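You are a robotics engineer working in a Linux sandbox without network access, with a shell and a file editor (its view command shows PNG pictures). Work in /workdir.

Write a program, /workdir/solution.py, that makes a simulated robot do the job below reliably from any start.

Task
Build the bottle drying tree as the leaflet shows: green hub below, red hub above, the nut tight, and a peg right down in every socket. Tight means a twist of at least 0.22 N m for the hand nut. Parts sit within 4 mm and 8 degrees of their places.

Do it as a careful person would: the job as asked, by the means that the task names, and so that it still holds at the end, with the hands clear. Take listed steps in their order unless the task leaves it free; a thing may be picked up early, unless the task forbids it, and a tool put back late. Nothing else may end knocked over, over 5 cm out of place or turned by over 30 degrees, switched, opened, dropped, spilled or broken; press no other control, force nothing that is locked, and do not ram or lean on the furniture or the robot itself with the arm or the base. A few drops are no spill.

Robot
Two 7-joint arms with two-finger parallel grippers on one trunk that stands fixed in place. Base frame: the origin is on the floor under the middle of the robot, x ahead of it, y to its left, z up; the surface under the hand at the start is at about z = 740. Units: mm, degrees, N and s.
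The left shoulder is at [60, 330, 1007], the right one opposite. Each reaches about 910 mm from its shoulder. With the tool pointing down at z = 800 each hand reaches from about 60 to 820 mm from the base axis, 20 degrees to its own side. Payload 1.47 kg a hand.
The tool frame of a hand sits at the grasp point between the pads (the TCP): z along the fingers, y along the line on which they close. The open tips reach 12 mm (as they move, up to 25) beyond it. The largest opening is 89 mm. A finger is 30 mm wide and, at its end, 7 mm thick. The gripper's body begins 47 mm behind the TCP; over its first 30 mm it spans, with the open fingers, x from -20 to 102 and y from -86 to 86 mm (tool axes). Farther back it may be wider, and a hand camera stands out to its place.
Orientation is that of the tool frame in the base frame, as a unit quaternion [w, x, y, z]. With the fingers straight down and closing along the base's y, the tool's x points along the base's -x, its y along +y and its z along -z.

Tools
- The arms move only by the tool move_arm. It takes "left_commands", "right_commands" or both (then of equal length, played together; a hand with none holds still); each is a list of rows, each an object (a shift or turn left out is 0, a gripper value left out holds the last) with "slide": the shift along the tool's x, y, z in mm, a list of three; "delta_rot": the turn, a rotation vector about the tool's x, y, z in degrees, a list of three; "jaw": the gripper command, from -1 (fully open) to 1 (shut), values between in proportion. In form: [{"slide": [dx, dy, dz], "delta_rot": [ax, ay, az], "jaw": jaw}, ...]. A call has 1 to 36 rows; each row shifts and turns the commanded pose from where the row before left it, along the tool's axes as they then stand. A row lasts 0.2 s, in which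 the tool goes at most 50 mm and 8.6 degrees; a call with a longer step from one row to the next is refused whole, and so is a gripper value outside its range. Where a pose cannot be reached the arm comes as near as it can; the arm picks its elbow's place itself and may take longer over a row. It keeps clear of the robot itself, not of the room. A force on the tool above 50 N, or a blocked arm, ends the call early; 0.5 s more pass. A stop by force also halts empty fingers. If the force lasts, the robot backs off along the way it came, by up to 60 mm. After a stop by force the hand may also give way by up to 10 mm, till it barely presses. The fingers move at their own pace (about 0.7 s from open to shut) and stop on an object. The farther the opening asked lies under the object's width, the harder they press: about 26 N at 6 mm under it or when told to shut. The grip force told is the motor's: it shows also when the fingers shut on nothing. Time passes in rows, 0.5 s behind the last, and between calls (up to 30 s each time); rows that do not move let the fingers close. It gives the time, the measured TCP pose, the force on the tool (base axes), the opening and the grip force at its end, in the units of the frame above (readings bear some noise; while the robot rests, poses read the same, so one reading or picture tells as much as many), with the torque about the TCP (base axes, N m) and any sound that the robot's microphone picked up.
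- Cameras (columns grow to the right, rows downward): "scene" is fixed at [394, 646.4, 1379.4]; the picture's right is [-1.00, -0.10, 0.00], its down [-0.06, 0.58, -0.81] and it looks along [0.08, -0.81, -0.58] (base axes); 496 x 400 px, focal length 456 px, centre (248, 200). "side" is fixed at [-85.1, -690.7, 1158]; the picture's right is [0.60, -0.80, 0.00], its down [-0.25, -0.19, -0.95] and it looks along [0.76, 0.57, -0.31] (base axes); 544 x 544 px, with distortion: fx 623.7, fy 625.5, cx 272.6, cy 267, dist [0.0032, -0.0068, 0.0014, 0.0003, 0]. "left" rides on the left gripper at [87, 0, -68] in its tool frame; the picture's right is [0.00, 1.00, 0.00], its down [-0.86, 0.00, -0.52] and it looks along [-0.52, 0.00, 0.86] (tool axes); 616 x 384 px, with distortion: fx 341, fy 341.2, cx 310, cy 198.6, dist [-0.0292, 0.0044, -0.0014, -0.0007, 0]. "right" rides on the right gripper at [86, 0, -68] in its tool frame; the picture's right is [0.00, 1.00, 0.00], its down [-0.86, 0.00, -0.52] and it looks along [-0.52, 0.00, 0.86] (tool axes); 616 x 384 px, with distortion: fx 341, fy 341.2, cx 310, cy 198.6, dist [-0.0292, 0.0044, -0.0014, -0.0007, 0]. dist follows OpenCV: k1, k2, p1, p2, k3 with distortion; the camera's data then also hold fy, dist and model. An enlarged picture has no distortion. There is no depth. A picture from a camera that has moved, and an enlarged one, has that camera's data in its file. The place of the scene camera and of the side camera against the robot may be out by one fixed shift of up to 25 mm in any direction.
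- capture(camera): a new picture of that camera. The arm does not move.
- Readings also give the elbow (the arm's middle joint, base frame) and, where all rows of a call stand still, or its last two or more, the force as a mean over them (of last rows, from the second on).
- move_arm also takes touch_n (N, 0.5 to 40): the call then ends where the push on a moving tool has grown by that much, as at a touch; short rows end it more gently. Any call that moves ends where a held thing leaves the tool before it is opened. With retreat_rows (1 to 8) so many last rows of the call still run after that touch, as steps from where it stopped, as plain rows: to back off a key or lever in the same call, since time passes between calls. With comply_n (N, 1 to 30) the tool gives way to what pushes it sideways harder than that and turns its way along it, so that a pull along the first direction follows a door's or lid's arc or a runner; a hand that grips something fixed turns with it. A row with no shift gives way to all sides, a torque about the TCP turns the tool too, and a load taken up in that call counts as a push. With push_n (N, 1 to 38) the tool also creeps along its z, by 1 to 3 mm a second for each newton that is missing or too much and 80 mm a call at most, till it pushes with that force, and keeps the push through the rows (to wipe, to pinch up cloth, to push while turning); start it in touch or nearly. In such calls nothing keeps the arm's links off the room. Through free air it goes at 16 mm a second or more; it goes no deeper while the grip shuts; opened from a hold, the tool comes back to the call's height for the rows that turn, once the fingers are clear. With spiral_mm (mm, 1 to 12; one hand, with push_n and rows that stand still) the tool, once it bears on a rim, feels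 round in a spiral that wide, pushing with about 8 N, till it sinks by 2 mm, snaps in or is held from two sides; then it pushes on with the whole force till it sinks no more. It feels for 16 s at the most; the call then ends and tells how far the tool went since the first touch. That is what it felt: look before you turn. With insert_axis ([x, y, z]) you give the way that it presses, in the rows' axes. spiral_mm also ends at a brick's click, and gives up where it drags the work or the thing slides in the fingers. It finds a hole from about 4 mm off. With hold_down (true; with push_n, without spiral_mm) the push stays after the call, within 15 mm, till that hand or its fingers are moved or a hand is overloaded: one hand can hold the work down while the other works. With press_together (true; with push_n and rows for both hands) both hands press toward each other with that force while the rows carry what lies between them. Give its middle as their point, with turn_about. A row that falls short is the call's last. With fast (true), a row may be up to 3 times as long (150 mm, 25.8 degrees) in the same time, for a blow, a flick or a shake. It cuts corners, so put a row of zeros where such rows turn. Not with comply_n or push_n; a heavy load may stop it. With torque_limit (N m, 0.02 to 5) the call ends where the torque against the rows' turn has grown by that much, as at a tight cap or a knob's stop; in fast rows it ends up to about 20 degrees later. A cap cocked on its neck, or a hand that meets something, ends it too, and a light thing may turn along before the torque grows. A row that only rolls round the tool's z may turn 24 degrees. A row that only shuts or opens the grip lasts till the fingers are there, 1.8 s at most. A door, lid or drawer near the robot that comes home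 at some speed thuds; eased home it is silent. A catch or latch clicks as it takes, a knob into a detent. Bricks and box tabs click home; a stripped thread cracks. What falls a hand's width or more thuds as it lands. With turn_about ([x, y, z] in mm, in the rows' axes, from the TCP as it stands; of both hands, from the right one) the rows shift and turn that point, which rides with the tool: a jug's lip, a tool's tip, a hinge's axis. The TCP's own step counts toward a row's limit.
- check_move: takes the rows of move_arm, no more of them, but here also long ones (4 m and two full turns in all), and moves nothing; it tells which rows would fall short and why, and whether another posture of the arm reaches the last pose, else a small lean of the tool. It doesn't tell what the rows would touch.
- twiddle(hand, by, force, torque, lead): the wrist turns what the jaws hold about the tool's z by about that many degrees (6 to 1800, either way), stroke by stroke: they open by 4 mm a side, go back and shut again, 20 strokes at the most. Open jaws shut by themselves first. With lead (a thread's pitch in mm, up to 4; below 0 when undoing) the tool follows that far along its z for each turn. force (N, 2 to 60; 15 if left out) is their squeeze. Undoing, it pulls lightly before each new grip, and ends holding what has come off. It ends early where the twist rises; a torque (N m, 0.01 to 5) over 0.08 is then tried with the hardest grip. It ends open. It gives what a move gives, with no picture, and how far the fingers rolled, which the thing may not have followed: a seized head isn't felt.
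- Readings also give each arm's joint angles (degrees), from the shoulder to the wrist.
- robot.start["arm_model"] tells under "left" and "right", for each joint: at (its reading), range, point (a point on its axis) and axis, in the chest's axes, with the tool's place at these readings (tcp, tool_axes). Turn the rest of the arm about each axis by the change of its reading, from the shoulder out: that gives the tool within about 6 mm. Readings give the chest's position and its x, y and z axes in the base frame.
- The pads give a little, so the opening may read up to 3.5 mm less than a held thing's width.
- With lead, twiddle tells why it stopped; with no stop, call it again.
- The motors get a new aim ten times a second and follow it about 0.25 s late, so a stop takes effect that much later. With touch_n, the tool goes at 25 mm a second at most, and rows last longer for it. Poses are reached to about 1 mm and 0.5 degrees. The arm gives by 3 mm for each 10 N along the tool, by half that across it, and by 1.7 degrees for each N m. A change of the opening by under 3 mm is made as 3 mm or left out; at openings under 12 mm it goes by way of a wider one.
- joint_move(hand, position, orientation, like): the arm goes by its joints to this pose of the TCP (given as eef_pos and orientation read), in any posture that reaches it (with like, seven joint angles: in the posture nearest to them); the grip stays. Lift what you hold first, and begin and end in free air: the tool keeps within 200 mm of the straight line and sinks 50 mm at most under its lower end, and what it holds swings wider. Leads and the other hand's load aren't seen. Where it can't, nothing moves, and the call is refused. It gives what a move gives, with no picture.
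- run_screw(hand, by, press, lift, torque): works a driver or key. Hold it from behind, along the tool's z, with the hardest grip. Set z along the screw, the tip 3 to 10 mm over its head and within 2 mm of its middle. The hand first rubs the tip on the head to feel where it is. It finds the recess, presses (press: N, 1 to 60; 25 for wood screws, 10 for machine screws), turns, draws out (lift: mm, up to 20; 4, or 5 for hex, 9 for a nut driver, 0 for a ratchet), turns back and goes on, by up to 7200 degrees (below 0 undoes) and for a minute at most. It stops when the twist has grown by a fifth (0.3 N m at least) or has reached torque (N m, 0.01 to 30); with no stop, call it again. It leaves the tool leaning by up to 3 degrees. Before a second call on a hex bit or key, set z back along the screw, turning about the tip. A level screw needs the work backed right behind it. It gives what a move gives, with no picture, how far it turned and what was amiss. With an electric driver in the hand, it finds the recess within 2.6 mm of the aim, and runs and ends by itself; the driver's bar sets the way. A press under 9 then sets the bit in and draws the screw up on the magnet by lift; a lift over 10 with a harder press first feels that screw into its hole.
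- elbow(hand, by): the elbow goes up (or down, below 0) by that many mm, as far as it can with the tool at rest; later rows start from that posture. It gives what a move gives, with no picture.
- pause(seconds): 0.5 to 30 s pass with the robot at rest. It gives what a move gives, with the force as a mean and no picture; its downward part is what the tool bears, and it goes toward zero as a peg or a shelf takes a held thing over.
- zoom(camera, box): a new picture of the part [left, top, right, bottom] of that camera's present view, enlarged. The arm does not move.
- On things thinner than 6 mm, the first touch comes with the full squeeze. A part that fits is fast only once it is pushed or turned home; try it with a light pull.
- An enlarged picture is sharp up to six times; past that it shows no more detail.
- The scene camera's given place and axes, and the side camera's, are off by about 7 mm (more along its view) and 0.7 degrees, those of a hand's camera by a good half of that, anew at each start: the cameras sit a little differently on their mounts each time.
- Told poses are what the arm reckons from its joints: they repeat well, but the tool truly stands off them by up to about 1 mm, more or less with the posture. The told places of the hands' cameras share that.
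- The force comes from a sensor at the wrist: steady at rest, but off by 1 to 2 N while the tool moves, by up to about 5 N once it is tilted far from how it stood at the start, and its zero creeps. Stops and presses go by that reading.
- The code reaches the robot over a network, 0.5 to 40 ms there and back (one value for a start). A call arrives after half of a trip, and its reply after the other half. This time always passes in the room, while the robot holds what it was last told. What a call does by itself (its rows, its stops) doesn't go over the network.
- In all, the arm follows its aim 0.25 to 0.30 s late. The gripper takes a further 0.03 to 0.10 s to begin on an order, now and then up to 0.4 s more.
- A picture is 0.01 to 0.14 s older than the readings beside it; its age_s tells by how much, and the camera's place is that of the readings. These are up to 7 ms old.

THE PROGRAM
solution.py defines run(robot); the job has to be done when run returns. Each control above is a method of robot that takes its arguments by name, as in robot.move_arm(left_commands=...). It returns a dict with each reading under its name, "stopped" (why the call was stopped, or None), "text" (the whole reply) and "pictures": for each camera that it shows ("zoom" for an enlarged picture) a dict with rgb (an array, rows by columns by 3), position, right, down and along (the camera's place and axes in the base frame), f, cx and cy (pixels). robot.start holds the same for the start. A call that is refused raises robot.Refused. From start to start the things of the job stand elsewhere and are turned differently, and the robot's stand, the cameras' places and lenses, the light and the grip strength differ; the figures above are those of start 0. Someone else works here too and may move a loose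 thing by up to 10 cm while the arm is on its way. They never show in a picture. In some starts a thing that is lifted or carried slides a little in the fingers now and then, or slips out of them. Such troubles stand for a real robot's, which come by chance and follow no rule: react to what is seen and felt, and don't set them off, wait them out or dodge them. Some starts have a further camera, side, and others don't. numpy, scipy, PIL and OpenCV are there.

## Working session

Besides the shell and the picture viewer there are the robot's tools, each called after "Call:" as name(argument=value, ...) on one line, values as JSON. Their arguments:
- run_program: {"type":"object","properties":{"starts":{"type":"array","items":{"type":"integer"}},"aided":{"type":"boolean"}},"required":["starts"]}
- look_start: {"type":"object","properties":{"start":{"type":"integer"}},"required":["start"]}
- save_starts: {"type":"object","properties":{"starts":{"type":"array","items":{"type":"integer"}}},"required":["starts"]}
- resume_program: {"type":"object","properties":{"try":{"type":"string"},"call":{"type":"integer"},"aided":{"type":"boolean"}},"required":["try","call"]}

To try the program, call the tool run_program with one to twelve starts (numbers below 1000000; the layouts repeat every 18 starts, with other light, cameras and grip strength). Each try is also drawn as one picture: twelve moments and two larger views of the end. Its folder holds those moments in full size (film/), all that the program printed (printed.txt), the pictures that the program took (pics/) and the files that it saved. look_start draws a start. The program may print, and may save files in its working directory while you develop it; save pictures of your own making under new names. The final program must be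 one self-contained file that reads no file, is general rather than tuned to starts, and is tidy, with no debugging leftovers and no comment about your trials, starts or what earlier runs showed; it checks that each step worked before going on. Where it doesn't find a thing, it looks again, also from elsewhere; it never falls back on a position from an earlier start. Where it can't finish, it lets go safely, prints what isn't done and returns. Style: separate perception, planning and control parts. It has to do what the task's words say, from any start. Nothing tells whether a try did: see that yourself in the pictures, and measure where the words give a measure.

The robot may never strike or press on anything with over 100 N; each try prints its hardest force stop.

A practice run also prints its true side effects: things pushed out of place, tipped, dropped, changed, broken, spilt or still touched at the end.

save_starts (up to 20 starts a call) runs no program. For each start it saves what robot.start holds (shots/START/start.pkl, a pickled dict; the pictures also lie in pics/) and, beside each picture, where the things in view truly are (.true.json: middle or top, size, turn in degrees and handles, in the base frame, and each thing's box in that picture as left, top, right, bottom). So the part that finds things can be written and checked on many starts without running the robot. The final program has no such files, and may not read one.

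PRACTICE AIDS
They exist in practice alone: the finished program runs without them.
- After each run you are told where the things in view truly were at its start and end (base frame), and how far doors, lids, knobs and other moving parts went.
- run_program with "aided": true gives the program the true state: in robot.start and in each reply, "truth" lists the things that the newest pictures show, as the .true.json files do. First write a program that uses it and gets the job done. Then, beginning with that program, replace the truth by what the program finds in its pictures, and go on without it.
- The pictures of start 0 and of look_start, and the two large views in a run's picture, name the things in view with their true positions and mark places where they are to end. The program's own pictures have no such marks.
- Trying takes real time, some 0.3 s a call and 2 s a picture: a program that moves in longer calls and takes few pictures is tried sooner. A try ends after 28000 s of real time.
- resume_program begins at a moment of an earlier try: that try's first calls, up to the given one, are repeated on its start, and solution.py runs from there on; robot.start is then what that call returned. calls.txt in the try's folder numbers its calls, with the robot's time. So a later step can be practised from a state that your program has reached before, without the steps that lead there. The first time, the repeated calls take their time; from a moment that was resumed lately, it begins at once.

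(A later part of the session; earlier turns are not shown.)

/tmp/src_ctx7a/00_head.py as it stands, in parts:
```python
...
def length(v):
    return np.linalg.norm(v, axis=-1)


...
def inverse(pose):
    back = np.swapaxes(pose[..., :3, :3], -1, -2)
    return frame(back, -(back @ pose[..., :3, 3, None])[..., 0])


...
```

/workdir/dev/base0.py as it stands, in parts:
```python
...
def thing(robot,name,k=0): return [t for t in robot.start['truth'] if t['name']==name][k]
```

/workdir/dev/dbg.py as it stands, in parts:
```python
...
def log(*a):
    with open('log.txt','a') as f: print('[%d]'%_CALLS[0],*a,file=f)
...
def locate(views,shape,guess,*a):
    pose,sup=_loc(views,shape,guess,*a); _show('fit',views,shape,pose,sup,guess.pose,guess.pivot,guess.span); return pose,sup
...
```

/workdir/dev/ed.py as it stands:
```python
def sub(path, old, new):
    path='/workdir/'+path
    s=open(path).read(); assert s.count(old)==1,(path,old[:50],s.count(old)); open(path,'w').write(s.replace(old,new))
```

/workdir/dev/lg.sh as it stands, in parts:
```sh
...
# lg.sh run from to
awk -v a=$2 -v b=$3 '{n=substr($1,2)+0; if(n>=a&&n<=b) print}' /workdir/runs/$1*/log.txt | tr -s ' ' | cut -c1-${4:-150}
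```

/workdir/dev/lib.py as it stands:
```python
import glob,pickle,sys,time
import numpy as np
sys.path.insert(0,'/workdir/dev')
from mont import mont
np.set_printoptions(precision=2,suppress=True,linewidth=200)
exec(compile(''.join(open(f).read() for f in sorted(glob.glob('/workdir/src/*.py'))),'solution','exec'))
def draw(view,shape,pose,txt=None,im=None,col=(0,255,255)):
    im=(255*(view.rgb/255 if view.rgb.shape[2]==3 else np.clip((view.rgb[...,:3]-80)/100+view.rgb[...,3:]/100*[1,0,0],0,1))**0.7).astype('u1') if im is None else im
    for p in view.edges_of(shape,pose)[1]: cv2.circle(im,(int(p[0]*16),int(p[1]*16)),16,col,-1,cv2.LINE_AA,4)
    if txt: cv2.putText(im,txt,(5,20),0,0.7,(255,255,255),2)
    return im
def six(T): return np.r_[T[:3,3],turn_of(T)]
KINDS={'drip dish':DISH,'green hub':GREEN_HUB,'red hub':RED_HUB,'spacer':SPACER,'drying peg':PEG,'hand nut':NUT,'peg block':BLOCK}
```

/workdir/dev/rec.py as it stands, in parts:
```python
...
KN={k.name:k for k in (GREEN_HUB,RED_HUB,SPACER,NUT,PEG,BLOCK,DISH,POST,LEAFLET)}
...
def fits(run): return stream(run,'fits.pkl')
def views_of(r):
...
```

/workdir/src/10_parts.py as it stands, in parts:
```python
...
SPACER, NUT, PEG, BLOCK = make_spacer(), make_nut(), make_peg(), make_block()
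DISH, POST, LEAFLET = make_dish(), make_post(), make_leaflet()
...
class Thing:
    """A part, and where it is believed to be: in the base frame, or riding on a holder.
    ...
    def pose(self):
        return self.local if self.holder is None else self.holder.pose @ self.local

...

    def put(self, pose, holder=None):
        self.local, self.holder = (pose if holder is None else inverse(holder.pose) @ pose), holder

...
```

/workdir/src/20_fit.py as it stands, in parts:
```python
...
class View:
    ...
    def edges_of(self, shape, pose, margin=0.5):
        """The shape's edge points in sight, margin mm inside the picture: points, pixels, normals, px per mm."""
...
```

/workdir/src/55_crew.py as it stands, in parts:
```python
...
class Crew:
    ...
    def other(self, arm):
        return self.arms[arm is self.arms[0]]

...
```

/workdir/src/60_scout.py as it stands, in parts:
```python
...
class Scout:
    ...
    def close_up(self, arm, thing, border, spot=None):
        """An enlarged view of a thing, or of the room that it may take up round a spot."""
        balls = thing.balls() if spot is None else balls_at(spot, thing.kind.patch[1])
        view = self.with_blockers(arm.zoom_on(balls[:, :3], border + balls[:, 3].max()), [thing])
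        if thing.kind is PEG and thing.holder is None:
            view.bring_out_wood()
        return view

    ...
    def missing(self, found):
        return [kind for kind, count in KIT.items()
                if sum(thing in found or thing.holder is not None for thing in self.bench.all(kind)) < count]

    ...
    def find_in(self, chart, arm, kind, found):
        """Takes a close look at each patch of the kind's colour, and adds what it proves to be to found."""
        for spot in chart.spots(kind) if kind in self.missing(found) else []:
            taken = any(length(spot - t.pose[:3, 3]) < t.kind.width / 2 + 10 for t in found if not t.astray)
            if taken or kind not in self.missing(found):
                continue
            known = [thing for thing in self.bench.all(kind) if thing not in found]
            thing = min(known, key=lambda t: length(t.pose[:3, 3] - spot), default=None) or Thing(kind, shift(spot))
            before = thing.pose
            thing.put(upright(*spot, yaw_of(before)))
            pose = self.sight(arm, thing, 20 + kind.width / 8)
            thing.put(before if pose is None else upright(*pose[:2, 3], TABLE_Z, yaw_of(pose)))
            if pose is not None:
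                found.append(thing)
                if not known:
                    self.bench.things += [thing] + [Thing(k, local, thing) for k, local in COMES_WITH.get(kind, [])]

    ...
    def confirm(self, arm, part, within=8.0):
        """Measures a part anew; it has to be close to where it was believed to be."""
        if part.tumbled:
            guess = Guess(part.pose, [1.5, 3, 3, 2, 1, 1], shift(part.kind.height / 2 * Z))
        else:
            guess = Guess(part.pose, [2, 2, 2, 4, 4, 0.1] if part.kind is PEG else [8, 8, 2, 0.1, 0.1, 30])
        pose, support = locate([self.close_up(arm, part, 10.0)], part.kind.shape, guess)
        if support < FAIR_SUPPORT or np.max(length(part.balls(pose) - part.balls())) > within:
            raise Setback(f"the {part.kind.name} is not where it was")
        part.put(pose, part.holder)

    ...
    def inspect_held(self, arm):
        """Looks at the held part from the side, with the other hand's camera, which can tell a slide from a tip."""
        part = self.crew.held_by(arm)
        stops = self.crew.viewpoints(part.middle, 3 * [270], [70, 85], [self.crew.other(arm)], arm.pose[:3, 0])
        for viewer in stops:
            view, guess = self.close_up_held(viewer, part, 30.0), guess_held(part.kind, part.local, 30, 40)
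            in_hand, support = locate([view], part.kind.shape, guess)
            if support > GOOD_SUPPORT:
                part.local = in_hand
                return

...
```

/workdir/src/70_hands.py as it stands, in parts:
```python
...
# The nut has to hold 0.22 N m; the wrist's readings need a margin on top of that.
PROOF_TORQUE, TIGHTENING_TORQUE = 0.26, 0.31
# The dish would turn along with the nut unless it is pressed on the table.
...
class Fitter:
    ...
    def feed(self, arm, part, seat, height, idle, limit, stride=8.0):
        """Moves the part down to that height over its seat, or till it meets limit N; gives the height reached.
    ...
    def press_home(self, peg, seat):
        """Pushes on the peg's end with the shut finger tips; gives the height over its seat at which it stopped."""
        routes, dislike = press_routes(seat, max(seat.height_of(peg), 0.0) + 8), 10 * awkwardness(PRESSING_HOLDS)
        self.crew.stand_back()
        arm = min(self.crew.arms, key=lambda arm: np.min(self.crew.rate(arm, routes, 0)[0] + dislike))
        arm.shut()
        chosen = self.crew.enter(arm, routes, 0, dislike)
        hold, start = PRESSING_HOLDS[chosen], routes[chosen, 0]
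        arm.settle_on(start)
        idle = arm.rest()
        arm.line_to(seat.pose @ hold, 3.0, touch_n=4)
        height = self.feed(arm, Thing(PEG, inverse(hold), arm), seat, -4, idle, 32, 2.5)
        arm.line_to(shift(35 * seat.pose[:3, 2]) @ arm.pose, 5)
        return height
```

```bash
cd /workdir && sed -n 178,200p src/10_parts.py && cd dev && python3 - <<'E'
from ed import sub
sub('src/60_scout.py','''            taken = any(length(spot - t.pose[:3, 3]) < t.kind.width / 2 + 10 for t in found if not t.astray)
            if taken or kind not in self.missing(found):
                continue
''','''            taken = kind is not DISH and any(other.covers(spot) for other in found)
            if taken or kind not in self.missing(found):
                continue
''')
sub('src/60_scout.py','''                found.append(thing)
                if not known:''','''                found[:] = [t for t in found if t.astray or not thing.covers(t.pose[:3, 3])] + [thing]
                if not known:''')
sub('src/10_parts.py','''    def put(self, pose, holder=None):''','''    def covers(self, spot):
        return not self.astray and length(spot - self.pose[:3, 3]) < self.kind.width / 2 + 10

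    def put(self, pose, holder=None):''')
sub('src/60_scout.py','''        """Measures a part anew; it has to be close to where it was believed to be."""
        if part.tumbled:''','''        """Measures a part anew if enough of it is in sight; it has to be close to where it was believed to be."""
        view = self.close_up(arm, part, 10.0)
        if len(view.edges_of(part.kind.shape, part.pose)[0]) < 20:
            return
        if part.tumbled:''')
sub('src/60_scout.py','''locate([self.close_up(arm, part, 10.0)], part.kind.shape, guess)''','''locate([view], part.kind.shape, guess)''')
sub('src/70_hands.py','PROOF_TORQUE, TIGHTENING_TORQUE = 0.26, 0.31','PROOF_TORQUE, TIGHTENING_TORQUE = 0.245, 0.31')
sub('src/70_hands.py','''        height = self.feed(arm, Thing(PEG, inverse(hold), arm), seat, -4, idle, 32, 2.5)
''','''        pushed = Thing(PEG, inverse(hold), arm)
        self.feed(arm, pushed, seat, 1, idle, 34, 2.5)
        height = self.feed(arm, pushed, seat, -4, idle, 22, 2.5)
''')
E
cd .. && dev/build.sh dbg.py && cat dev/rec.py | head -50
```

```text
    """

    def __init__(self, kind, local, holder=None, depth=0.0, lie=np.eye(4)):
        super().__init__(kind, local, holder)
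        self.depth, self.lie = depth, lie

    def height_of(self, part):
        return (inverse(self.pose) @ part.pose @ inverse(self.lie))[2, 3]

    def tool_for(self, part, height):
        """The tool pose that puts a held part so high over the seat."""
        return self.pose @ shift(height * Z) @ self.lie @ inverse(part.local)


FULL_OPENING = 89.0
FINGERS_DOWN = frame(np.diag([-1.0, 1.0, -1.0]))


def tip_reach(opening):
    """How far the finger tips stand out beyond the TCP."""
    return math.sqrt(53 ** 2 - (opening / 2 - 10) ** 2) - 28


2228 solution.py
from layouts import *
from PIL import Image
KN={k.name:k for k in (GREEN_HUB,RED_HUB,SPACER,NUT,PEG,BLOCK,DISH,POST,LEAFLET)}
def stream(run,name):
    d=glob.glob('/workdir/runs/'+run+'*')[0]; out=[]
    with open(d+'/'+name,'rb') as f:
        while True:
            try: out.append(dict(pickle.load(f),dir=d))
            except EOFError: return out
def fits(run): return stream(run,'fits.pkl')
def views_of(r):
    F=[f for _,f in sorted((int(os.path.basename(f).split('_')[0]),f) for f in glob.glob(r['dir']+'/pics/*zoom*.png'))]; V=[]
    for d in r['views']:
        f=F[d['zoom']-1]; j=json.load(open(f[:-4]+'.json')); j['rgb']=np.array(Image.open(f).convert('RGB'))
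        v=View(j,d['pose'],[(KN[n].shape if n else fingers_shape(d['opening']),p) for n,p in d['blockers']])
        if d['wood']: v.bring_out_wood()
        V.append(v)
    return V
```

```bash
cd /workdir/dev && head -12 layouts.py && OMP_NUM_THREADS=1 python3 - <<'E'
from rec import *
import re
rows=[]
for d in sorted(glob.glob('/workdir/runs/02[012]*')):
    run=os.path.basename(d); ctx=None; ids={}
    for l in open(d+'/log.txt'):
        m=re.match(r'\[\d+\] > (\w+)',l)
        if m: ctx=m.group(1); k=0
        m=re.match(r'\[\d+\]\s+fit (\d+) ',l)
        if m and ctx=='pick': k+=1; ids[int(m.group(1))]=k
    for r in fits(run):
        if r['n'] in ids and (r['sup']<0.7 or ids[r['n']]==3):
            v=views_of(r)[0]
            rows.append((round(r['sup'],2),len(v.edges_of(KN[r['name']].shape,r['guess'])[0]),len(v.edges_of(KN[r['name']].shape,r['pose'])[0]),r['name'],ids[r['n']],run,r['n']))
rows.sort()
for r in rows[:22]: print(r)
print(sorted(r[1] for r in rows))
print([r[:3] for r in rows if r[1]<30])
E
```

```text
from lib import *
import json,os
LEAF={2:(955,-107,-83),4:(883,-327,-83.5),8:(829,104,-90),9:(958,-253,-72),13:(886,-398,-101),14:(868,-75,-68),15:(927,-87,-89)}
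def layout(s):
    T={}
    for f in glob.glob(f'/workdir/shots/{s}/pics/*.true.json'):
        d=json.load(open(f)); d=d if isinstance(d,list) else d.get('things',d)
        for t in d: T[(t['name'],tuple(t['centre']))]=t
    if os.path.exists(f'/workdir/data/survey_{s}.pkl'):
        for d in pickle.load(open(f'/workdir/data/survey_{s}.pkl','rb')):
            for t in d['truth']: T[(t['name'],tuple(t['centre']))]=t
    things=[Thing(KINDS[n],upright(*c[:2],740,t['yaw'])) for (n,c),t in T.items() if n in KINDS and n not in('drying peg','peg block')]
(np.float64(0.0), 7, 7, 'peg', 3, '022_start56', 188)
(np.float64(0.0), 8, 8, 'peg', 3, '022_start62', 176)
(np.float64(0.12), 120, 123, 'spacer', 1, '021_start55', 60)
(np.float64(0.49), 171, 173, 'green hub', 3, '021_start65', 30)
(np.float64(0.49), 229, 227, 'green hub', 1, '021_start65', 28)
(np.float64(0.5), 206, 205, 'green hub', 2, '021_start65', 29)
(np.float64(0.59), 47, 47, 'peg', 1, '022_start60', 126)
(np.float64(0.59), 67, 68, 'peg', 2, '020_start52', 107)
(np.float64(0.63), 68, 68, 'peg', 1, '020_start52', 106)
(np.float64(0.65), 106, 113, 'nut', 3, '022_start62', 115)
(np.float64(0.66), 117, 118, 'nut', 2, '022_start62', 114)
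(np.float64(0.66), 119, 121, 'spacer', 1, '020_start21', 36)
(np.float64(0.71), 73, 70, 'peg', 3, '020_start52', 72)
(np.float64(0.75), 76, 75, 'spacer', 3, '020_start21', 38)
(np.float64(0.77), 77, 77, 'spacer', 3, '022_start66', 74)
(np.float64(0.81), 123, 124, 'nut', 3, '021_start61', 139)
(np.float64(0.81), 123, 127, 'nut', 3, '020_start38', 54)
(np.float64(0.81), 134, 133, 'red hub', 3, '022_start66', 128)
(np.float64(0.82), 58, 57, 'peg', 3, '022_start60', 154)
(np.float64(0.82), 212, 213, 'red hub', 3, '022_start60', 89)
(np.float64(0.83), 56, 54, 'peg', 3, '021_start55', 167)
(np.float64(0.83), 117, 119, 'nut', 3, '021_start55', 121)
[7, 8, 32, 36, 36, 38, 42, 42, 42, 43, 43, 43, 43, 44, 45, 45, 45, 47, 47, 47, 47, 49, 49, 50, 53, 53, 54, 54, 54, 55, 55, 55, 55, 55, 55, 55, 56, 56, 56, 56, 56, 56, 56, 56, 56, 57, 57, 57, 57, 57, 58, 58, 58, 58, 58, 62, 62, 63, 63, 64, 64, 64, 64, 64, 64, 64, 65, 65, 65, 66, 66, 66, 67, 67, 67, 68, 68, 69, 69, 69, 70, 70, 70, 71, 71, 72, 72, 72, 72, 72, 72, 72, 72, 73, 73, 73, 73, 73, 74, 74, 74, 75, 75, 75, 75, 76, 76, 76, 76, 76, 76, 77, 77, 77, 77, 77, 77, 77, 77, 77, 78, 78, 78, 78, 78, 78, 78, 78, 78, 78, 78, 79, 79, 89, 106, 106, 108, 109, 109, 109, 109, 110, 110, 110, 110, 111, 111, 111, 111, 111, 111, 112, 112, 113, 114, 114, 114, 114, 116, 117, 117, 117, 117, 117, 117, 117, 119, 119, 120, 120, 123, 123, 123, 123, 124, 127, 128, 134, 134, 143, 153, 153, 154, 159, 166, 167, 167, 168, 169, 169, 169, 170, 170, 170, 170, 170, 170, 170, 171, 171, 171, 171, 172, 172, 172, 172, 172, 172, 173, 173, 173, 173, 173, 173, 174, 174, 174, 174, 174, 175, 175, 175, 176, 184, 206, 212, 214, 214, 215, 215, 216, 216, 217, 217, 217, 217, 218, 218, 219, 219, 219, 219, 219, 219, 221, 221, 222, 223, 229, 247, 252]
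[(np.float64(0.0), 7, 7), (np.float64(0.0), 8, 8)]
```

Call:
run_program(starts=[76,78,80,82,83,84,85,86,87,89])

```text
start 76: the program ran to its end; ended at 1755 s after 1250 calls; force stops 0; side effects: none; picture: runs/023_start76/film.png
truly, at the start (base frame, mm): drip dish middle [651.0, 77.0, 844.0], turned 1.0 degrees; green hub middle [468.0, 130.0, 770.0], turned 17.0 degrees; red hub middle [562.0, -161.0, 770.0], turned 3.0 degrees; spacer middle [587.0, 248.0, 760.0], turned 103.0 degrees; drying peg middle [576.0, 379.0, 805.0], turned -95.0 degrees; drying peg middle [656.0, 372.0, 805.0], turned -95.0 degrees; drying peg middle [571.0, 329.0, 805.0], turned -95.0 degrees; drying peg middle [651.0, 322.0, 805.0], turned -95.0 degrees; drying peg middle [615.0, -256.0, 805.0], turned -75.0 degrees; drying peg middle [692.0, -236.0, 805.0], turned -75.0 degrees; drying peg middle [627.0, -305.0, 805.0], turned -75.0 degrees; drying peg middle [705.0, -285.0, 805.0], turned -75.0 degrees; hand nut middle [656.0, -92.0, 751.0], turned 123.0 degrees; peg block middle [613.0, 351.0, 755.0], turned -95.0 degrees
truly, at the end (base frame, mm): drip dish middle [652.0, 77.0, 844.0], turned 1.0 degrees; green hub middle [651.0, 77.0, 804.0], turned -179.0 degrees; red hub middle [652.0, 78.0, 904.0], turned -178.0 degrees; spacer middle [651.0, 78.0, 854.0], turned 89.0 degrees; drying peg middle [711.0, 79.0, 934.0], turned -24.0 degrees; drying peg middle [608.0, 119.0, 833.0], turned 136.0 degrees; drying peg middle [649.0, 137.0, 934.0], turned -61.0 degrees; drying peg middle [694.0, 121.0, 833.0], turned -21.0 degrees; drying peg middle [609.0, 34.0, 834.0], turned 177.0 degrees; drying peg middle [654.0, 17.0, 933.0], turned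 -39.0 degrees; drying peg middle [591.0, 75.0, 933.0], turned -25.0 degrees; drying peg middle [694.0, 35.0, 834.0], turned -93.0 degrees; hand nut middle [652.0, 77.0, 945.0], turned 99.0 degrees
The nut took a twist of 0.32 N m.
The drying tree is built.

start 78: the program ran to its end; ended at 1848 s after 1337 calls; force stops 0; side effects: none; picture: runs/023_start78/film.png
truly, at the start (base frame, mm): drip dish middle [579.0, 158.0, 844.0], turned -167.0 degrees; green hub middle [427.0, 350.0, 770.0], turned -157.0 degrees; red hub middle [551.0, -102.0, 770.0], turned 72.0 degrees; spacer middle [435.0, 440.0, 760.0], turned -56.0 degrees; drying peg middle [615.0, 438.0, 805.0], turned -67.0 degrees; drying peg middle [689.0, 469.0, 805.0], turned -67.0 degrees; drying peg middle [635.0, 392.0, 805.0], turned -67.0 degrees; drying peg middle [709.0, 423.0, 805.0], turned -67.0 degrees; drying peg middle [627.0, -212.0, 805.0], turned -85.0 degrees; drying peg middle [707.0, -205.0, 805.0], turned -85.0 degrees; drying peg middle [632.0, -262.0, 805.0], turned -85.0 degrees; drying peg middle [711.0, -255.0, 805.0], turned -85.0 degrees; hand nut middle [641.0, 2.0, 751.0], turned 44.0 degrees; peg block middle [662.0, 430.0, 755.0], turned -67.0 degrees
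truly, at the end (base frame, mm): drip dish middle [579.0, 158.0, 844.0], turned -167.0 degrees; green hub middle [579.0, 158.0, 804.0], turned 13.0 degrees; red hub middle [579.0, 158.0, 904.0], turned 103.0 degrees; spacer middle [579.0, 158.0, 854.0], turned -167.0 degrees; drying peg middle [528.0, 189.0, 834.0], turned 17.0 degrees; drying peg middle [610.0, 210.0, 833.0], turned -54.0 degrees; drying peg middle [637.0, 172.0, 934.0], turned 121.0 degrees; drying peg middle [565.0, 217.0, 933.0], turned -70.0 degrees; drying peg middle [631.0, 126.0, 833.0], turned 17.0 degrees; drying peg middle [593.0, 100.0, 933.0], turned -50.0 degrees; drying peg middle [547.0, 106.0, 833.0], turned 171.0 degrees; drying peg middle [520.0, 145.0, 933.0], turned -46.0 degrees; hand nut middle [579.0, 158.0, 945.0], turned 50.0 degrees
The nut took a twist of 0.31 N m.
The drying tree is built.

start 80: the program ran to its end; ended at 1665 s after 1210 calls; force stops 0; side effects: none; picture: runs/023_start80/film.png
truly, at the start (base frame, mm): drip dish middle [439.0, 191.0, 844.0], turned 100.0 degrees; green hub middle [296.0, 438.0, 770.0], turned 102.0 degrees; red hub middle [437.0, -48.0, 770.0], turned -77.0 degrees; spacer middle [530.0, 386.0, 760.0], turned 11.0 degrees; drying peg middle [467.0, 567.0, 805.0], turned -84.0 degrees; drying peg middle [546.0, 576.0, 805.0], turned -84.0 degrees; drying peg middle [472.0, 517.0, 805.0], turned -84.0 degrees; drying peg middle [552.0, 526.0, 805.0], turned -84.0 degrees; drying peg middle [509.0, -137.0, 805.0], turned -87.0 degrees; drying peg middle [589.0, -133.0, 805.0], turned -87.0 degrees; drying peg middle [512.0, -187.0, 805.0], turned -87.0 degrees; drying peg middle [591.0, -183.0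, 805.0], turned -87.0 degrees; hand nut middle [591.0, 55.0, 751.0], turned 161.0 degrees; peg block middle [509.0, 546.0, 755.0], turned -84.0 degrees; peg block middle [550.0, -160.0, 755.0], turned -87.0 degrees; leaflet middle [829.0, 103.0, 873.0], turned -91.0 degrees
truly, at the end (base frame, mm): drip dish middle [440.0, 192.0, 844.0], turned 100.0 degrees; green hub middle [440.0, 192.0, 804.0], turned 10.0 degrees; red hub middle [439.0, 191.0, 904.0], turned 10.0 degrees; spacer middle [440.0, 191.0, 854.0], turned 12.0 degrees; drying peg middle [405.0, 143.0, 834.0], turned -98.0 degrees; drying peg middle [474.0, 241.0, 833.0], turned -76.0 degrees; drying peg middle [429.0, 250.0, 934.0], turned -31.0 degrees; drying peg middle [498.0, 203.0, 934.0], turned -38.0 degrees; drying peg middle [390.0, 226.0, 834.0], turned 91.0 degrees; drying peg middle [489.0, 157.0, 833.0], turned -133.0 degrees; drying peg middle [380.0, 180.0, 933.0], turned 130.0 degrees; drying peg middle [450.0, 132.0, 934.0], turned -130.0 degrees; hand nut middle [440.0, 192.0, 945.0], turned 165.0 degrees; peg block middle [509.0, 546.0, 755.0], turned -83.0 degrees
The nut took a twist of 0.32 N m.
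The drying tree is built.

start 82: the program ran to its end; ended at 1640 s after 1205 calls; force stops 0; side effects: none; picture: runs/023_start82/film.png
truly, at the start (base frame, mm): drip dish middle [550.0, -38.0, 844.0], turned -17.0 degrees; green hub middle [494.0, 240.0, 770.0], turned 34.0 degrees; red hub middle [369.0, -199.0, 770.0], turned 42.0 degrees; spacer middle [724.0, 379.0, 760.0], turned 132.0 degrees; drying peg middle [515.0, 384.0, 805.0], turned -80.0 degrees; drying peg middle [594.0, 397.0, 805.0], turned -80.0 degrees; drying peg middle [523.0, 334.0, 805.0], turned -80.0 degrees; drying peg middle [602.0, 348.0, 805.0], turned -80.0 degrees; drying peg middle [428.0, -353.0, 805.0], turned -81.0 degrees; drying peg middle [507.0, -340.0, 805.0], turned -81.0 degrees; drying peg middle [436.0, -402.0, 805.0], turned -81.0 degrees; drying peg middle [515.0, -390.0, 805.0], turned -81.0 degrees; hand nut middle [588.0, -238.0, 751.0], turned -111.0 degrees; peg block middle [471.0, -371.0, 755.0], turned -81.0 degrees; peg block middle [558.0, 366.0, 755.0], turned -80.0 degrees; leaflet middle [776.0, -216.0, 873.0], turned -113.0 degrees
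truly, at the end (base frame, mm): drip dish middle [550.0, -38.0, 844.0], turned -17.0 degrees; green hub middle [551.0, -39.0, 804.0], turned 163.0 degrees; red hub middle [550.0, -38.0, 904.0], turned 76.0 degrees; spacer middle [551.0, -39.0, 854.0], turned 73.0 degrees; drying peg middle [498.0, -66.0, 834.0], turned 46.0 degrees; drying peg middle [523.0, 13.0, 835.0], turned 5.0 degrees; drying peg middle [565.0, 20.0, 933.0], turned -55.0 degrees; drying peg middle [604.0, -11.0, 833.0], turned 3.0 degrees; drying peg middle [537.0, -97.0, 933.0], turned -77.0 degrees; drying peg middle [493.0, -24.0, 934.0], turned -169.0 degrees; drying peg middle [579.0, -92.0, 833.0], turned -35.0 degrees; drying peg middle [609.0, -53.0, 934.0], turned -149.0 degrees; hand nut middle [550.0, -38.0, 945.0], turned -103.0 degrees; peg block middle [471.0, -371.0, 755.0], turned -81.0 degrees; peg block middle [558.0, 366.0, 755.0], turned -80.0 degrees
The nut took a twist of 0.34 N m.
The drying tree is built.

start 83: the program ran to its end; ended at 1722 s after 1284 calls; force stops 0; side effects: none; picture: runs/023_start83/film.png
truly, at the start (base frame, mm): drip dish middle [571.0, -35.0, 844.0], turned -73.0 degrees; green hub middle [395.0, 135.0, 770.0], turned 71.0 degrees; red hub middle [457.0, -322.0, 770.0], turned 80.0 degrees; spacer middle [607.0, 280.0, 760.0], turned -32.0 degrees; drying peg middle [371.0, 287.0, 805.0], turned -57.0 degrees; drying peg middle [438.0, 330.0, 805.0], turned -57.0 degrees; drying peg middle [398.0, 245.0, 805.0], turned -57.0 degrees; drying peg middle [465.0, 288.0, 805.0], turned -57.0 degrees; drying peg middle [570.0, -291.0, 805.0], turned -77.0 degrees; drying peg middle [648.0, -273.0, 805.0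], turned -77.0 degrees; drying peg middle [581.0, -339.0, 805.0], turned -77.0 degrees; drying peg middle [659.0, -322.0, 805.0], turned -77.0 degrees; hand nut middle [710.0, -211.0, 751.0], turned 109.0 degrees; peg block middle [418.0, 287.0, 755.0], turned -57.0 degrees
truly, at the end (base frame, mm): drip dish middle [571.0, -35.0, 844.0], turned -73.0 degrees; green hub middle [571.0, -34.0, 804.0], turned -73.0 degrees; red hub middle [571.0, -35.0, 904.0], turned -164.0 degrees; spacer middle [571.0, -34.0, 854.0], turned 106.0 degrees; drying peg middle [629.0, -17.0, 934.0], turned 114.0 degrees; drying peg middle [554.0, 24.0, 933.0], turned -74.0 degrees; drying peg middle [598.0, 19.0, 834.0], turned -118.0 degrees; drying peg middle [513.0, -51.0, 933.0], turned 65.0 degrees; drying peg middle [624.0, -62.0, 833.0], turned -141.0 degrees; drying peg middle [587.0, -92.0, 934.0], turned -48.0 degrees; drying peg middle [543.0, -88.0, 834.0], turned -166.0 degrees; drying peg middle [517.0, -6.0, 833.0], turned -1.0 degrees; hand nut middle [571.0, -35.0, 945.0], turned 110.0 degrees; peg block middle [418.0, 287.0, 755.0], turned -57.0 degrees
The nut took a twist of 0.30 N m.
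The drying tree is built.

start 84: the program ran to its end; ended at 1889 s after 1379 calls; force stops 0; side effects: none; picture: runs/023_start84/film.png
truly, at the start (base frame, mm): drip dish middle [515.0, -74.0, 844.0], turned -99.0 degrees; green hub middle [437.0, 136.0, 770.0], turned -127.0 degrees; red hub middle [378.0, -252.0, 770.0], turned -142.0 degrees; spacer middle [562.0, 101.0, 760.0], turned -152.0 degrees; drying peg middle [455.0, 278.0, 805.0], turned -62.0 degrees; drying peg middle [526.0, 316.0, 805.0], turned -62.0 degrees; drying peg middle [479.0, 234.0, 805.0], turned -62.0 degrees; drying peg middle [549.0, 272.0, 805.0], turned -62.0 degrees; drying peg middle [387.0, -400.0, 805.0], turned -108.0 degrees; drying peg middle [463.0, -426.0, 805.0], turned -108.0 degrees; drying peg middle [371.0, -448.0, 805.0], turned -108.0 degrees; drying peg middle [447.0, -473.0, 805.0], turned -108.0 degrees; hand nut middle [514.0, -250.0, 751.0], turned -130.0 degrees; peg block middle [502.0, 275.0, 755.0], turned -62.0 degrees; peg block middle [417.0, -437.0, 755.0], turned -108.0 degrees; leaflet middle [645.0, -452.0, 873.0], turned -93.0 degrees
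truly, at the end (base frame, mm): drip dish middle [515.0, -74.0, 844.0], turned -99.0 degrees; green hub middle [515.0, -74.0, 804.0], turned -9.0 degrees; red hub middle [515.0, -74.0, 904.0], turned 170.0 degrees; spacer middle [515.0, -74.0, 854.0], turned -99.0 degrees; drying peg middle [524.0, -15.0, 934.0], turned -51.0 degrees; drying peg middle [455.0, -64.0, 933.0], turned 57.0 degrees; drying peg middle [466.0, -109.0, 834.0], turned -47.0 degrees; drying peg middle [564.0, -39.0, 834.0], turned -12.0 degrees; drying peg middle [505.0, -133.0, 934.0], turned -51.0 degrees; drying peg middle [479.0, -27.0, 834.0], turned -102.0 degrees; drying peg middle [551.0, -123.0, 833.0], turned -5.0 degrees; drying peg middle [573.0, -85.0, 934.0], turned -165.0 degrees; hand nut middle [515.0, -74.0, 945.0], turned -152.0 degrees; peg block middle [417.0, -437.0, 755.0], turned -108.0 degrees; peg block middle [502.0, 275.0, 755.0], turned -62.0 degrees; leaflet middle [645.0, -452.0, 873.0], turned -93.0 degrees
The nut took a twist of 0.27 N m.
The drying tree is built.

start 85: the program ran to its end; ended at 1724 s after 1249 calls; force stops 0; side effects: none; picture: runs/023_start85/film.png
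truly, at the start (base frame, mm): drip dish middle [598.0, -148.0, 844.0], turned -93.0 degrees; green hub middle [554.0, 98.0, 770.0], turned 165.0 degrees; red hub middle [416.0, -328.0, 770.0], turned 141.0 degrees; spacer middle [604.0, 322.0, 760.0], turned -109.0 degrees; drying peg middle [684.0, 152.0, 805.0], turned -90.0 degrees; drying peg middle [764.0, 153.0, 805.0], turned -90.0 degrees; drying peg middle [684.0, 102.0, 805.0], turned -90.0 degrees; drying peg middle [764.0, 103.0, 805.0], turned -90.0 degrees; drying peg middle [414.0, -502.0, 805.0], turned -65.0 degrees; drying peg middle [487.0, -469.0, 805.0], turned -65.0 degrees; drying peg middle [436.0, -548.0, 805.0], turned -65.0 degrees; drying peg middle [508.0, -514.0, 805.0], turned -65.0 degrees; hand nut middle [581.0, -361.0, 751.0], turned 7.0 degrees; peg block middle [461.0, -508.0, 755.0], turned -65.0 degrees
truly, at the end (base frame, mm): drip dish middle [598.0, -148.0, 844.0], turned -93.0 degrees; green hub middle [599.0, -148.0, 804.0], turned 87.0 degrees; red hub middle [598.0, -148.0, 904.0], turned -94.0 degrees; spacer middle [598.0, -148.0, 854.0], turned 178.0 degrees; drying peg middle [558.0, -104.0, 834.0], turned 2.0 degrees; drying peg middle [603.0, -88.0, 933.0], turned -11.0 degrees; drying peg middle [658.0, -153.0, 934.0], turned -102.0 degrees; drying peg middle [643.0, -108.0, 834.0], turned -90.0 degrees; drying peg middle [594.0, -208.0, 933.0], turned -46.0 degrees; drying peg middle [553.0, -189.0, 833.0], turned -138.0 degrees; drying peg middle [538.0, -143.0, 933.0], turned -135.0 degrees; drying peg middle [639.0, -193.0, 833.0], turned -145.0 degrees; hand nut middle [598.0, -148.0, 945.0], turned -24.0 degrees; peg block middle [461.0, -508.0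, 755.0], turned -65.0 degrees
Setback with the nut tight: the nut is not where it was
The nut took a twist of 0.31 N m.
The drying tree is built.

start 86: the program ran to its end; ended at 1701 s after 1237 calls; force stops 0; side effects: none; picture: runs/023_start86/film.png
truly, at the start (base frame, mm): drip dish middle [523.0, 132.0, 844.0], turned -78.0 degrees; green hub middle [337.0, 170.0, 770.0], turned -177.0 degrees; red hub middle [429.0, -61.0, 770.0], turned 14.0 degrees; spacer middle [430.0, 293.0, 760.0], turned 4.0 degrees; drying peg middle [465.0, 461.0, 805.0], turned -54.0 degrees; drying peg middle [529.0, 508.0, 805.0], turned -54.0 degrees; drying peg middle [495.0, 420.0, 805.0], turned -54.0 degrees; drying peg middle [559.0, 468.0, 805.0], turned -54.0 degrees; drying peg middle [499.0, -168.0, 805.0], turned -91.0 degrees; drying peg middle [579.0, -170.0, 805.0], turned -91.0 degrees; drying peg middle [498.0, -218.0, 805.0], turned -91.0 degrees; drying peg middle [578.0, -220.0, 805.0], turned -91.0 degrees; hand nut middle [691.0, -82.0, 751.0], turned -89.0 degrees; peg block middle [512.0, 464.0, 755.0], turned -54.0 degrees; peg block middle [539.0, -194.0, 755.0], turned -91.0 degrees
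truly, at the end (base frame, mm): drip dish middle [523.0, 131.0, 844.0], turned -78.0 degrees; green hub middle [523.0, 131.0, 804.0], turned -169.0 degrees; red hub middle [523.0, 132.0, 904.0], turned 11.0 degrees; spacer middle [523.0, 131.0, 854.0], turned -78.0 degrees; drying peg middle [511.0, 191.0, 933.0], turned -30.0 degrees; drying peg middle [582.0, 143.0, 934.0], turned 11.0 degrees; drying peg middle [557.0, 182.0, 833.0], turned -57.0 degrees; drying peg middle [490.0, 81.0, 834.0], turned -124.0 degrees; drying peg middle [463.0, 119.0, 933.0], turned 108.0 degrees; drying peg middle [573.0, 98.0, 834.0], turned 146.0 degrees; drying peg middle [534.0, 72.0, 933.0], turned -106.0 degrees; drying peg middle [473.0, 165.0, 834.0], turned -116.0 degrees; hand nut middle [523.0, 131.0, 945.0], turned 106.0 degrees; peg block middle [512.0, 464.0, 755.0], turned -54.0 degrees
The nut took a twist of 0.32 N m.
The drying tree is built.

start 87: the program ran to its end; ended at 1857 s after 1344 calls; force stops 0; side effects: none; picture: runs/023_start87/film.png
truly, at the start (base frame, mm): drip dish middle [510.0, 57.0, 844.0], turned -119.0 degrees; green hub middle [434.0, 351.0, 770.0], turned -177.0 degrees; red hub middle [420.0, -196.0, 770.0], turned -170.0 degrees; spacer middle [535.0, 522.0, 760.0], turned 102.0 degrees; drying peg middle [569.0, 335.0, 805.0], turned -94.0 degrees; drying peg middle [649.0, 330.0, 805.0], turned -94.0 degrees; drying peg middle [565.0, 286.0, 805.0], turned -94.0 degrees; drying peg middle [645.0, 280.0, 805.0], turned -94.0 degrees; drying peg middle [587.0, -221.0, 805.0], turned -106.0 degrees; drying peg middle [664.0, -243.0, 805.0], turned -106.0 degrees; drying peg middle [573.0, -269.0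, 805.0], turned -106.0 degrees; drying peg middle [650.0, -291.0, 805.0], turned -106.0 degrees; hand nut middle [521.0, -143.0, 751.0], turned -25.0 degrees; peg block middle [607.0, 308.0, 755.0], turned -94.0 degrees
truly, at the end (base frame, mm): drip dish middle [510.0, 56.0, 844.0], turned -119.0 degrees; green hub middle [510.0, 56.0, 804.0], turned 151.0 degrees; red hub middle [509.0, 57.0, 904.0], turned 61.0 degrees; spacer middle [509.0, 57.0, 854.0], turned 61.0 degrees; drying peg middle [456.0, 86.0, 933.0], turned -56.0 degrees; drying peg middle [567.0, 74.0, 833.0], turned -45.0 degrees; drying peg middle [494.0, 114.0, 833.0], turned -102.0 degrees; drying peg middle [539.0, 110.0, 933.0], turned -92.0 degrees; drying peg middle [562.0, 28.0, 933.0], turned 125.0 degrees; drying peg middle [452.0, 39.0, 834.0], turned 16.0 degrees; drying peg middle [526.0, -1.0, 834.0], turned -122.0 degrees; drying peg middle [480.0, 4.0, 934.0], turned 34.0 degrees; hand nut middle [510.0, 56.0, 945.0], turned -52.0 degrees
Setback with the green hub on the post: the red hub is not where it was
The nut took a twist of 0.32 N m.
Setback with peg 3 in the green hub: the peg slipped out of the fingers
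The drying tree is built.

start 89: the program ran to its end; ended at 1591 s after 1215 calls; force stops 0; side effects: none; picture: runs/023_start89/film.png
truly, at the start (base frame, mm): drip dish middle [464.0, -51.0, 844.0], turned 18.0 degrees; green hub middle [413.0, 157.0, 770.0], turned -44.0 degrees; red hub middle [413.0, -269.0, 770.0], turned -75.0 degrees; spacer middle [505.0, 166.0, 760.0], turned -25.0 degrees; drying peg middle [424.0, 317.0, 805.0], turned -89.0 degrees; drying peg middle [504.0, 318.0, 805.0], turned -89.0 degrees; drying peg middle [425.0, 267.0, 805.0], turned -89.0 degrees; drying peg middle [505.0, 268.0, 805.0], turned -89.0 degrees; drying peg middle [378.0, -444.0, 805.0], turned -66.0 degrees; drying peg middle [451.0, -412.0, 805.0], turned -66.0 degrees; drying peg middle [398.0, -490.0, 805.0], turned -66.0 degrees; drying peg middle [471.0, -458.0, 805.0], turned -66.0 degrees; hand nut middle [542.0, -237.0, 751.0], turned -76.0 degrees; peg block middle [464.0, 292.0, 755.0], turned -89.0 degrees; peg block middle [425.0, -451.0, 755.0], turned -66.0 degrees; leaflet middle [764.0, -216.0, 873.0], turned -103.0 degrees
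truly, at the end (base frame, mm): drip dish middle [464.0, -51.0, 844.0], turned 18.0 degrees; green hub middle [464.0, -51.0, 804.0], turned -162.0 degrees; red hub middle [463.0, -51.0, 904.0], turned -73.0 degrees; spacer middle [464.0, -51.0, 854.0], turned 17.0 degrees; drying peg middle [445.0, 6.0, 934.0], turned -121.0 degrees; drying peg middle [521.0, -33.0, 934.0], turned -8.0 degrees; drying peg middle [406.0, -69.0, 933.0], turned -9.0 degrees; drying peg middle [491.0, 3.0, 834.0], turned -68.0 degrees; drying peg middle [410.0, -24.0, 833.0], turned -75.0 degrees; drying peg middle [518.0, -78.0, 833.0], turned -93.0 degrees; drying peg middle [437.0, -105.0, 833.0], turned -68.0 degrees; drying peg middle [482.0, -108.0, 934.0], turned -60.0 degrees; hand nut middle [464.0, -51.0, 945.0], turned -63.0 degrees; peg block middle [424.0, -451.0, 755.0], turned -66.0 degrees; peg block middle [464.0, 292.0, 755.0], turned -89.0 degrees
The nut took a twist of 0.31 N m.
The drying tree is built.
```

```bash
cd /workdir; for r in runs/023*; do echo "== $r $(tail -1 $r/log.txt | cut -c1-40)"; awk '/> plug_in/{p=1} /feed to -6.0/{printf "felt %s F%s ", $6, ""} /< height_in/&&p{printf "seen %s | ", $4} /< press_home/{printf "PRESS %s | ",$4}' $r/log.txt; echo; grep -c REFUSED $r/log.txt; grep -h "SOUND" $r/log.txt | head -3; done
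```

```text
== runs/023_start76 [1250] real time 2542 {'pause': 838, 'ca
felt 0.1 F seen 0.68 | felt 0.6 F seen 0.84 | felt 0.8 F seen 0.47 | felt 0.4 F seen 0.85 | felt 0.9 F seen 0.74 | felt 1.0 F seen 0.68 | felt 0.2 F seen 0.30 | felt 1.0 F seen 1.03 | 
0
== runs/023_start78 [1337] real time 2682 {'pause': 1023, 'c
felt 0.6 F seen 0.73 | felt 0.7 F seen 1.18 | felt -3.7 F seen 0.61 | PRESS 1.82 | felt 0.8 F seen 0.93 | felt 0.5 F seen 0.90 | felt 1.2 F seen 1.10 | felt -0.5 F seen 0.44 | felt 0.5 F seen 0.48 | 
0
== runs/023_start80 [1210] real time 2426 {'pause': 831, 'ca
felt 1.0 F seen 0.75 | felt 1.2 F seen 0.81 | felt 0.9 F seen 0.98 | felt 1.3 F seen 1.42 | felt 1.6 F seen 1.47 | felt 0.7 F seen 0.79 | felt 0.5 F seen 0.42 | felt 1.2 F seen 1.00 | 
0
== runs/023_start82 [1205] real time 2399 {'pause': 816, 'ca
felt 0.6 F seen 0.92 | felt 0.6 F seen 1.25 | felt 0.5 F seen 0.92 | felt 0.6 F seen 0.62 | felt 1.7 F seen 0.64 | felt 0.8 F seen 0.98 | felt 0.5 F seen 0.85 | felt 0.7 F seen 2.29 | PRESS 1.37 | 
1
== runs/023_start83 [1284] real time 2522 {'pause': 976, 'ca
felt 0.3 F seen 0.07 | felt 0.7 F seen 0.42 | felt 0.3 F seen 0.25 | felt 0.3 F seen 0.41 | felt 1.3 F seen 1.17 | felt 0.9 F seen 0.77 | felt 0.4 F seen 0.64 | felt 0.5 F seen 0.45 | 
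0
== runs/023_start84 [1379] real time 2806 {'pause': 1071, 'c
felt -6.5 F seen 0.63 | PRESS 0.99 | felt 1.3 F seen 1.54 | felt -1.0 F seen 0.33 | felt -3.8 F seen 0.56 | PRESS -0.04 | felt 0.6 F seen 0.71 | felt -0.6 F seen 0.66 | felt -2.2 F seen 1.12 | PRESS 1.05 | felt 0.6 F seen 0.69 | 
0
== runs/023_start85 [1249] real time 2410 {'pause': 815, 'ca
felt 1.0 F seen 0.76 | felt 0.6 F seen 0.58 | felt 0.2 F seen 0.36 | felt 0.3 F seen 0.01 | felt 1.4 F seen 1.65 | felt 1.2 F seen 0.96 | felt 0.8 F seen 0.92 | felt 0.8 F seen 0.58 | 
0
== runs/023_start86 [1237] real time 2454 {'pause': 854, 'ca
felt 0.9 F seen 1.33 | felt 1.2 F seen 0.54 | felt 0.7 F seen 0.90 | felt 1.1 F seen 1.11 | felt 0.4 F seen 0.31 | felt 0.8 F seen 0.73 | felt 0.9 F seen 0.88 | felt 1.0 F seen 2.59 | PRESS 1.67 | 
0
== runs/023_start87 [1344] real time 2541 {'pause': 821, 'ca
felt 0.5 F seen 1.49 | felt 1.1 F seen 1.04 | felt 0.6 F seen 0.31 | felt 0.6 F seen 0.47 | felt 0.8 F seen 0.34 | felt 1.1 F seen 0.90 | felt 0.1 F seen -0.18 | felt 0.4 F seen 0.73 | 
0
== runs/023_start89 [1215] real time 2311 {'pause': 809, 'ca
felt 0.7 F seen 0.94 | felt -0.6 F seen 1.34 | felt 0.7 F seen 1.15 | felt 1.5 F seen 1.52 | felt 0.2 F seen -0.13 | felt 0.5 F seen 0.84 | felt 0.8 F seen 0.97 | felt 0.4 F seen 0.03 | 
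0
```

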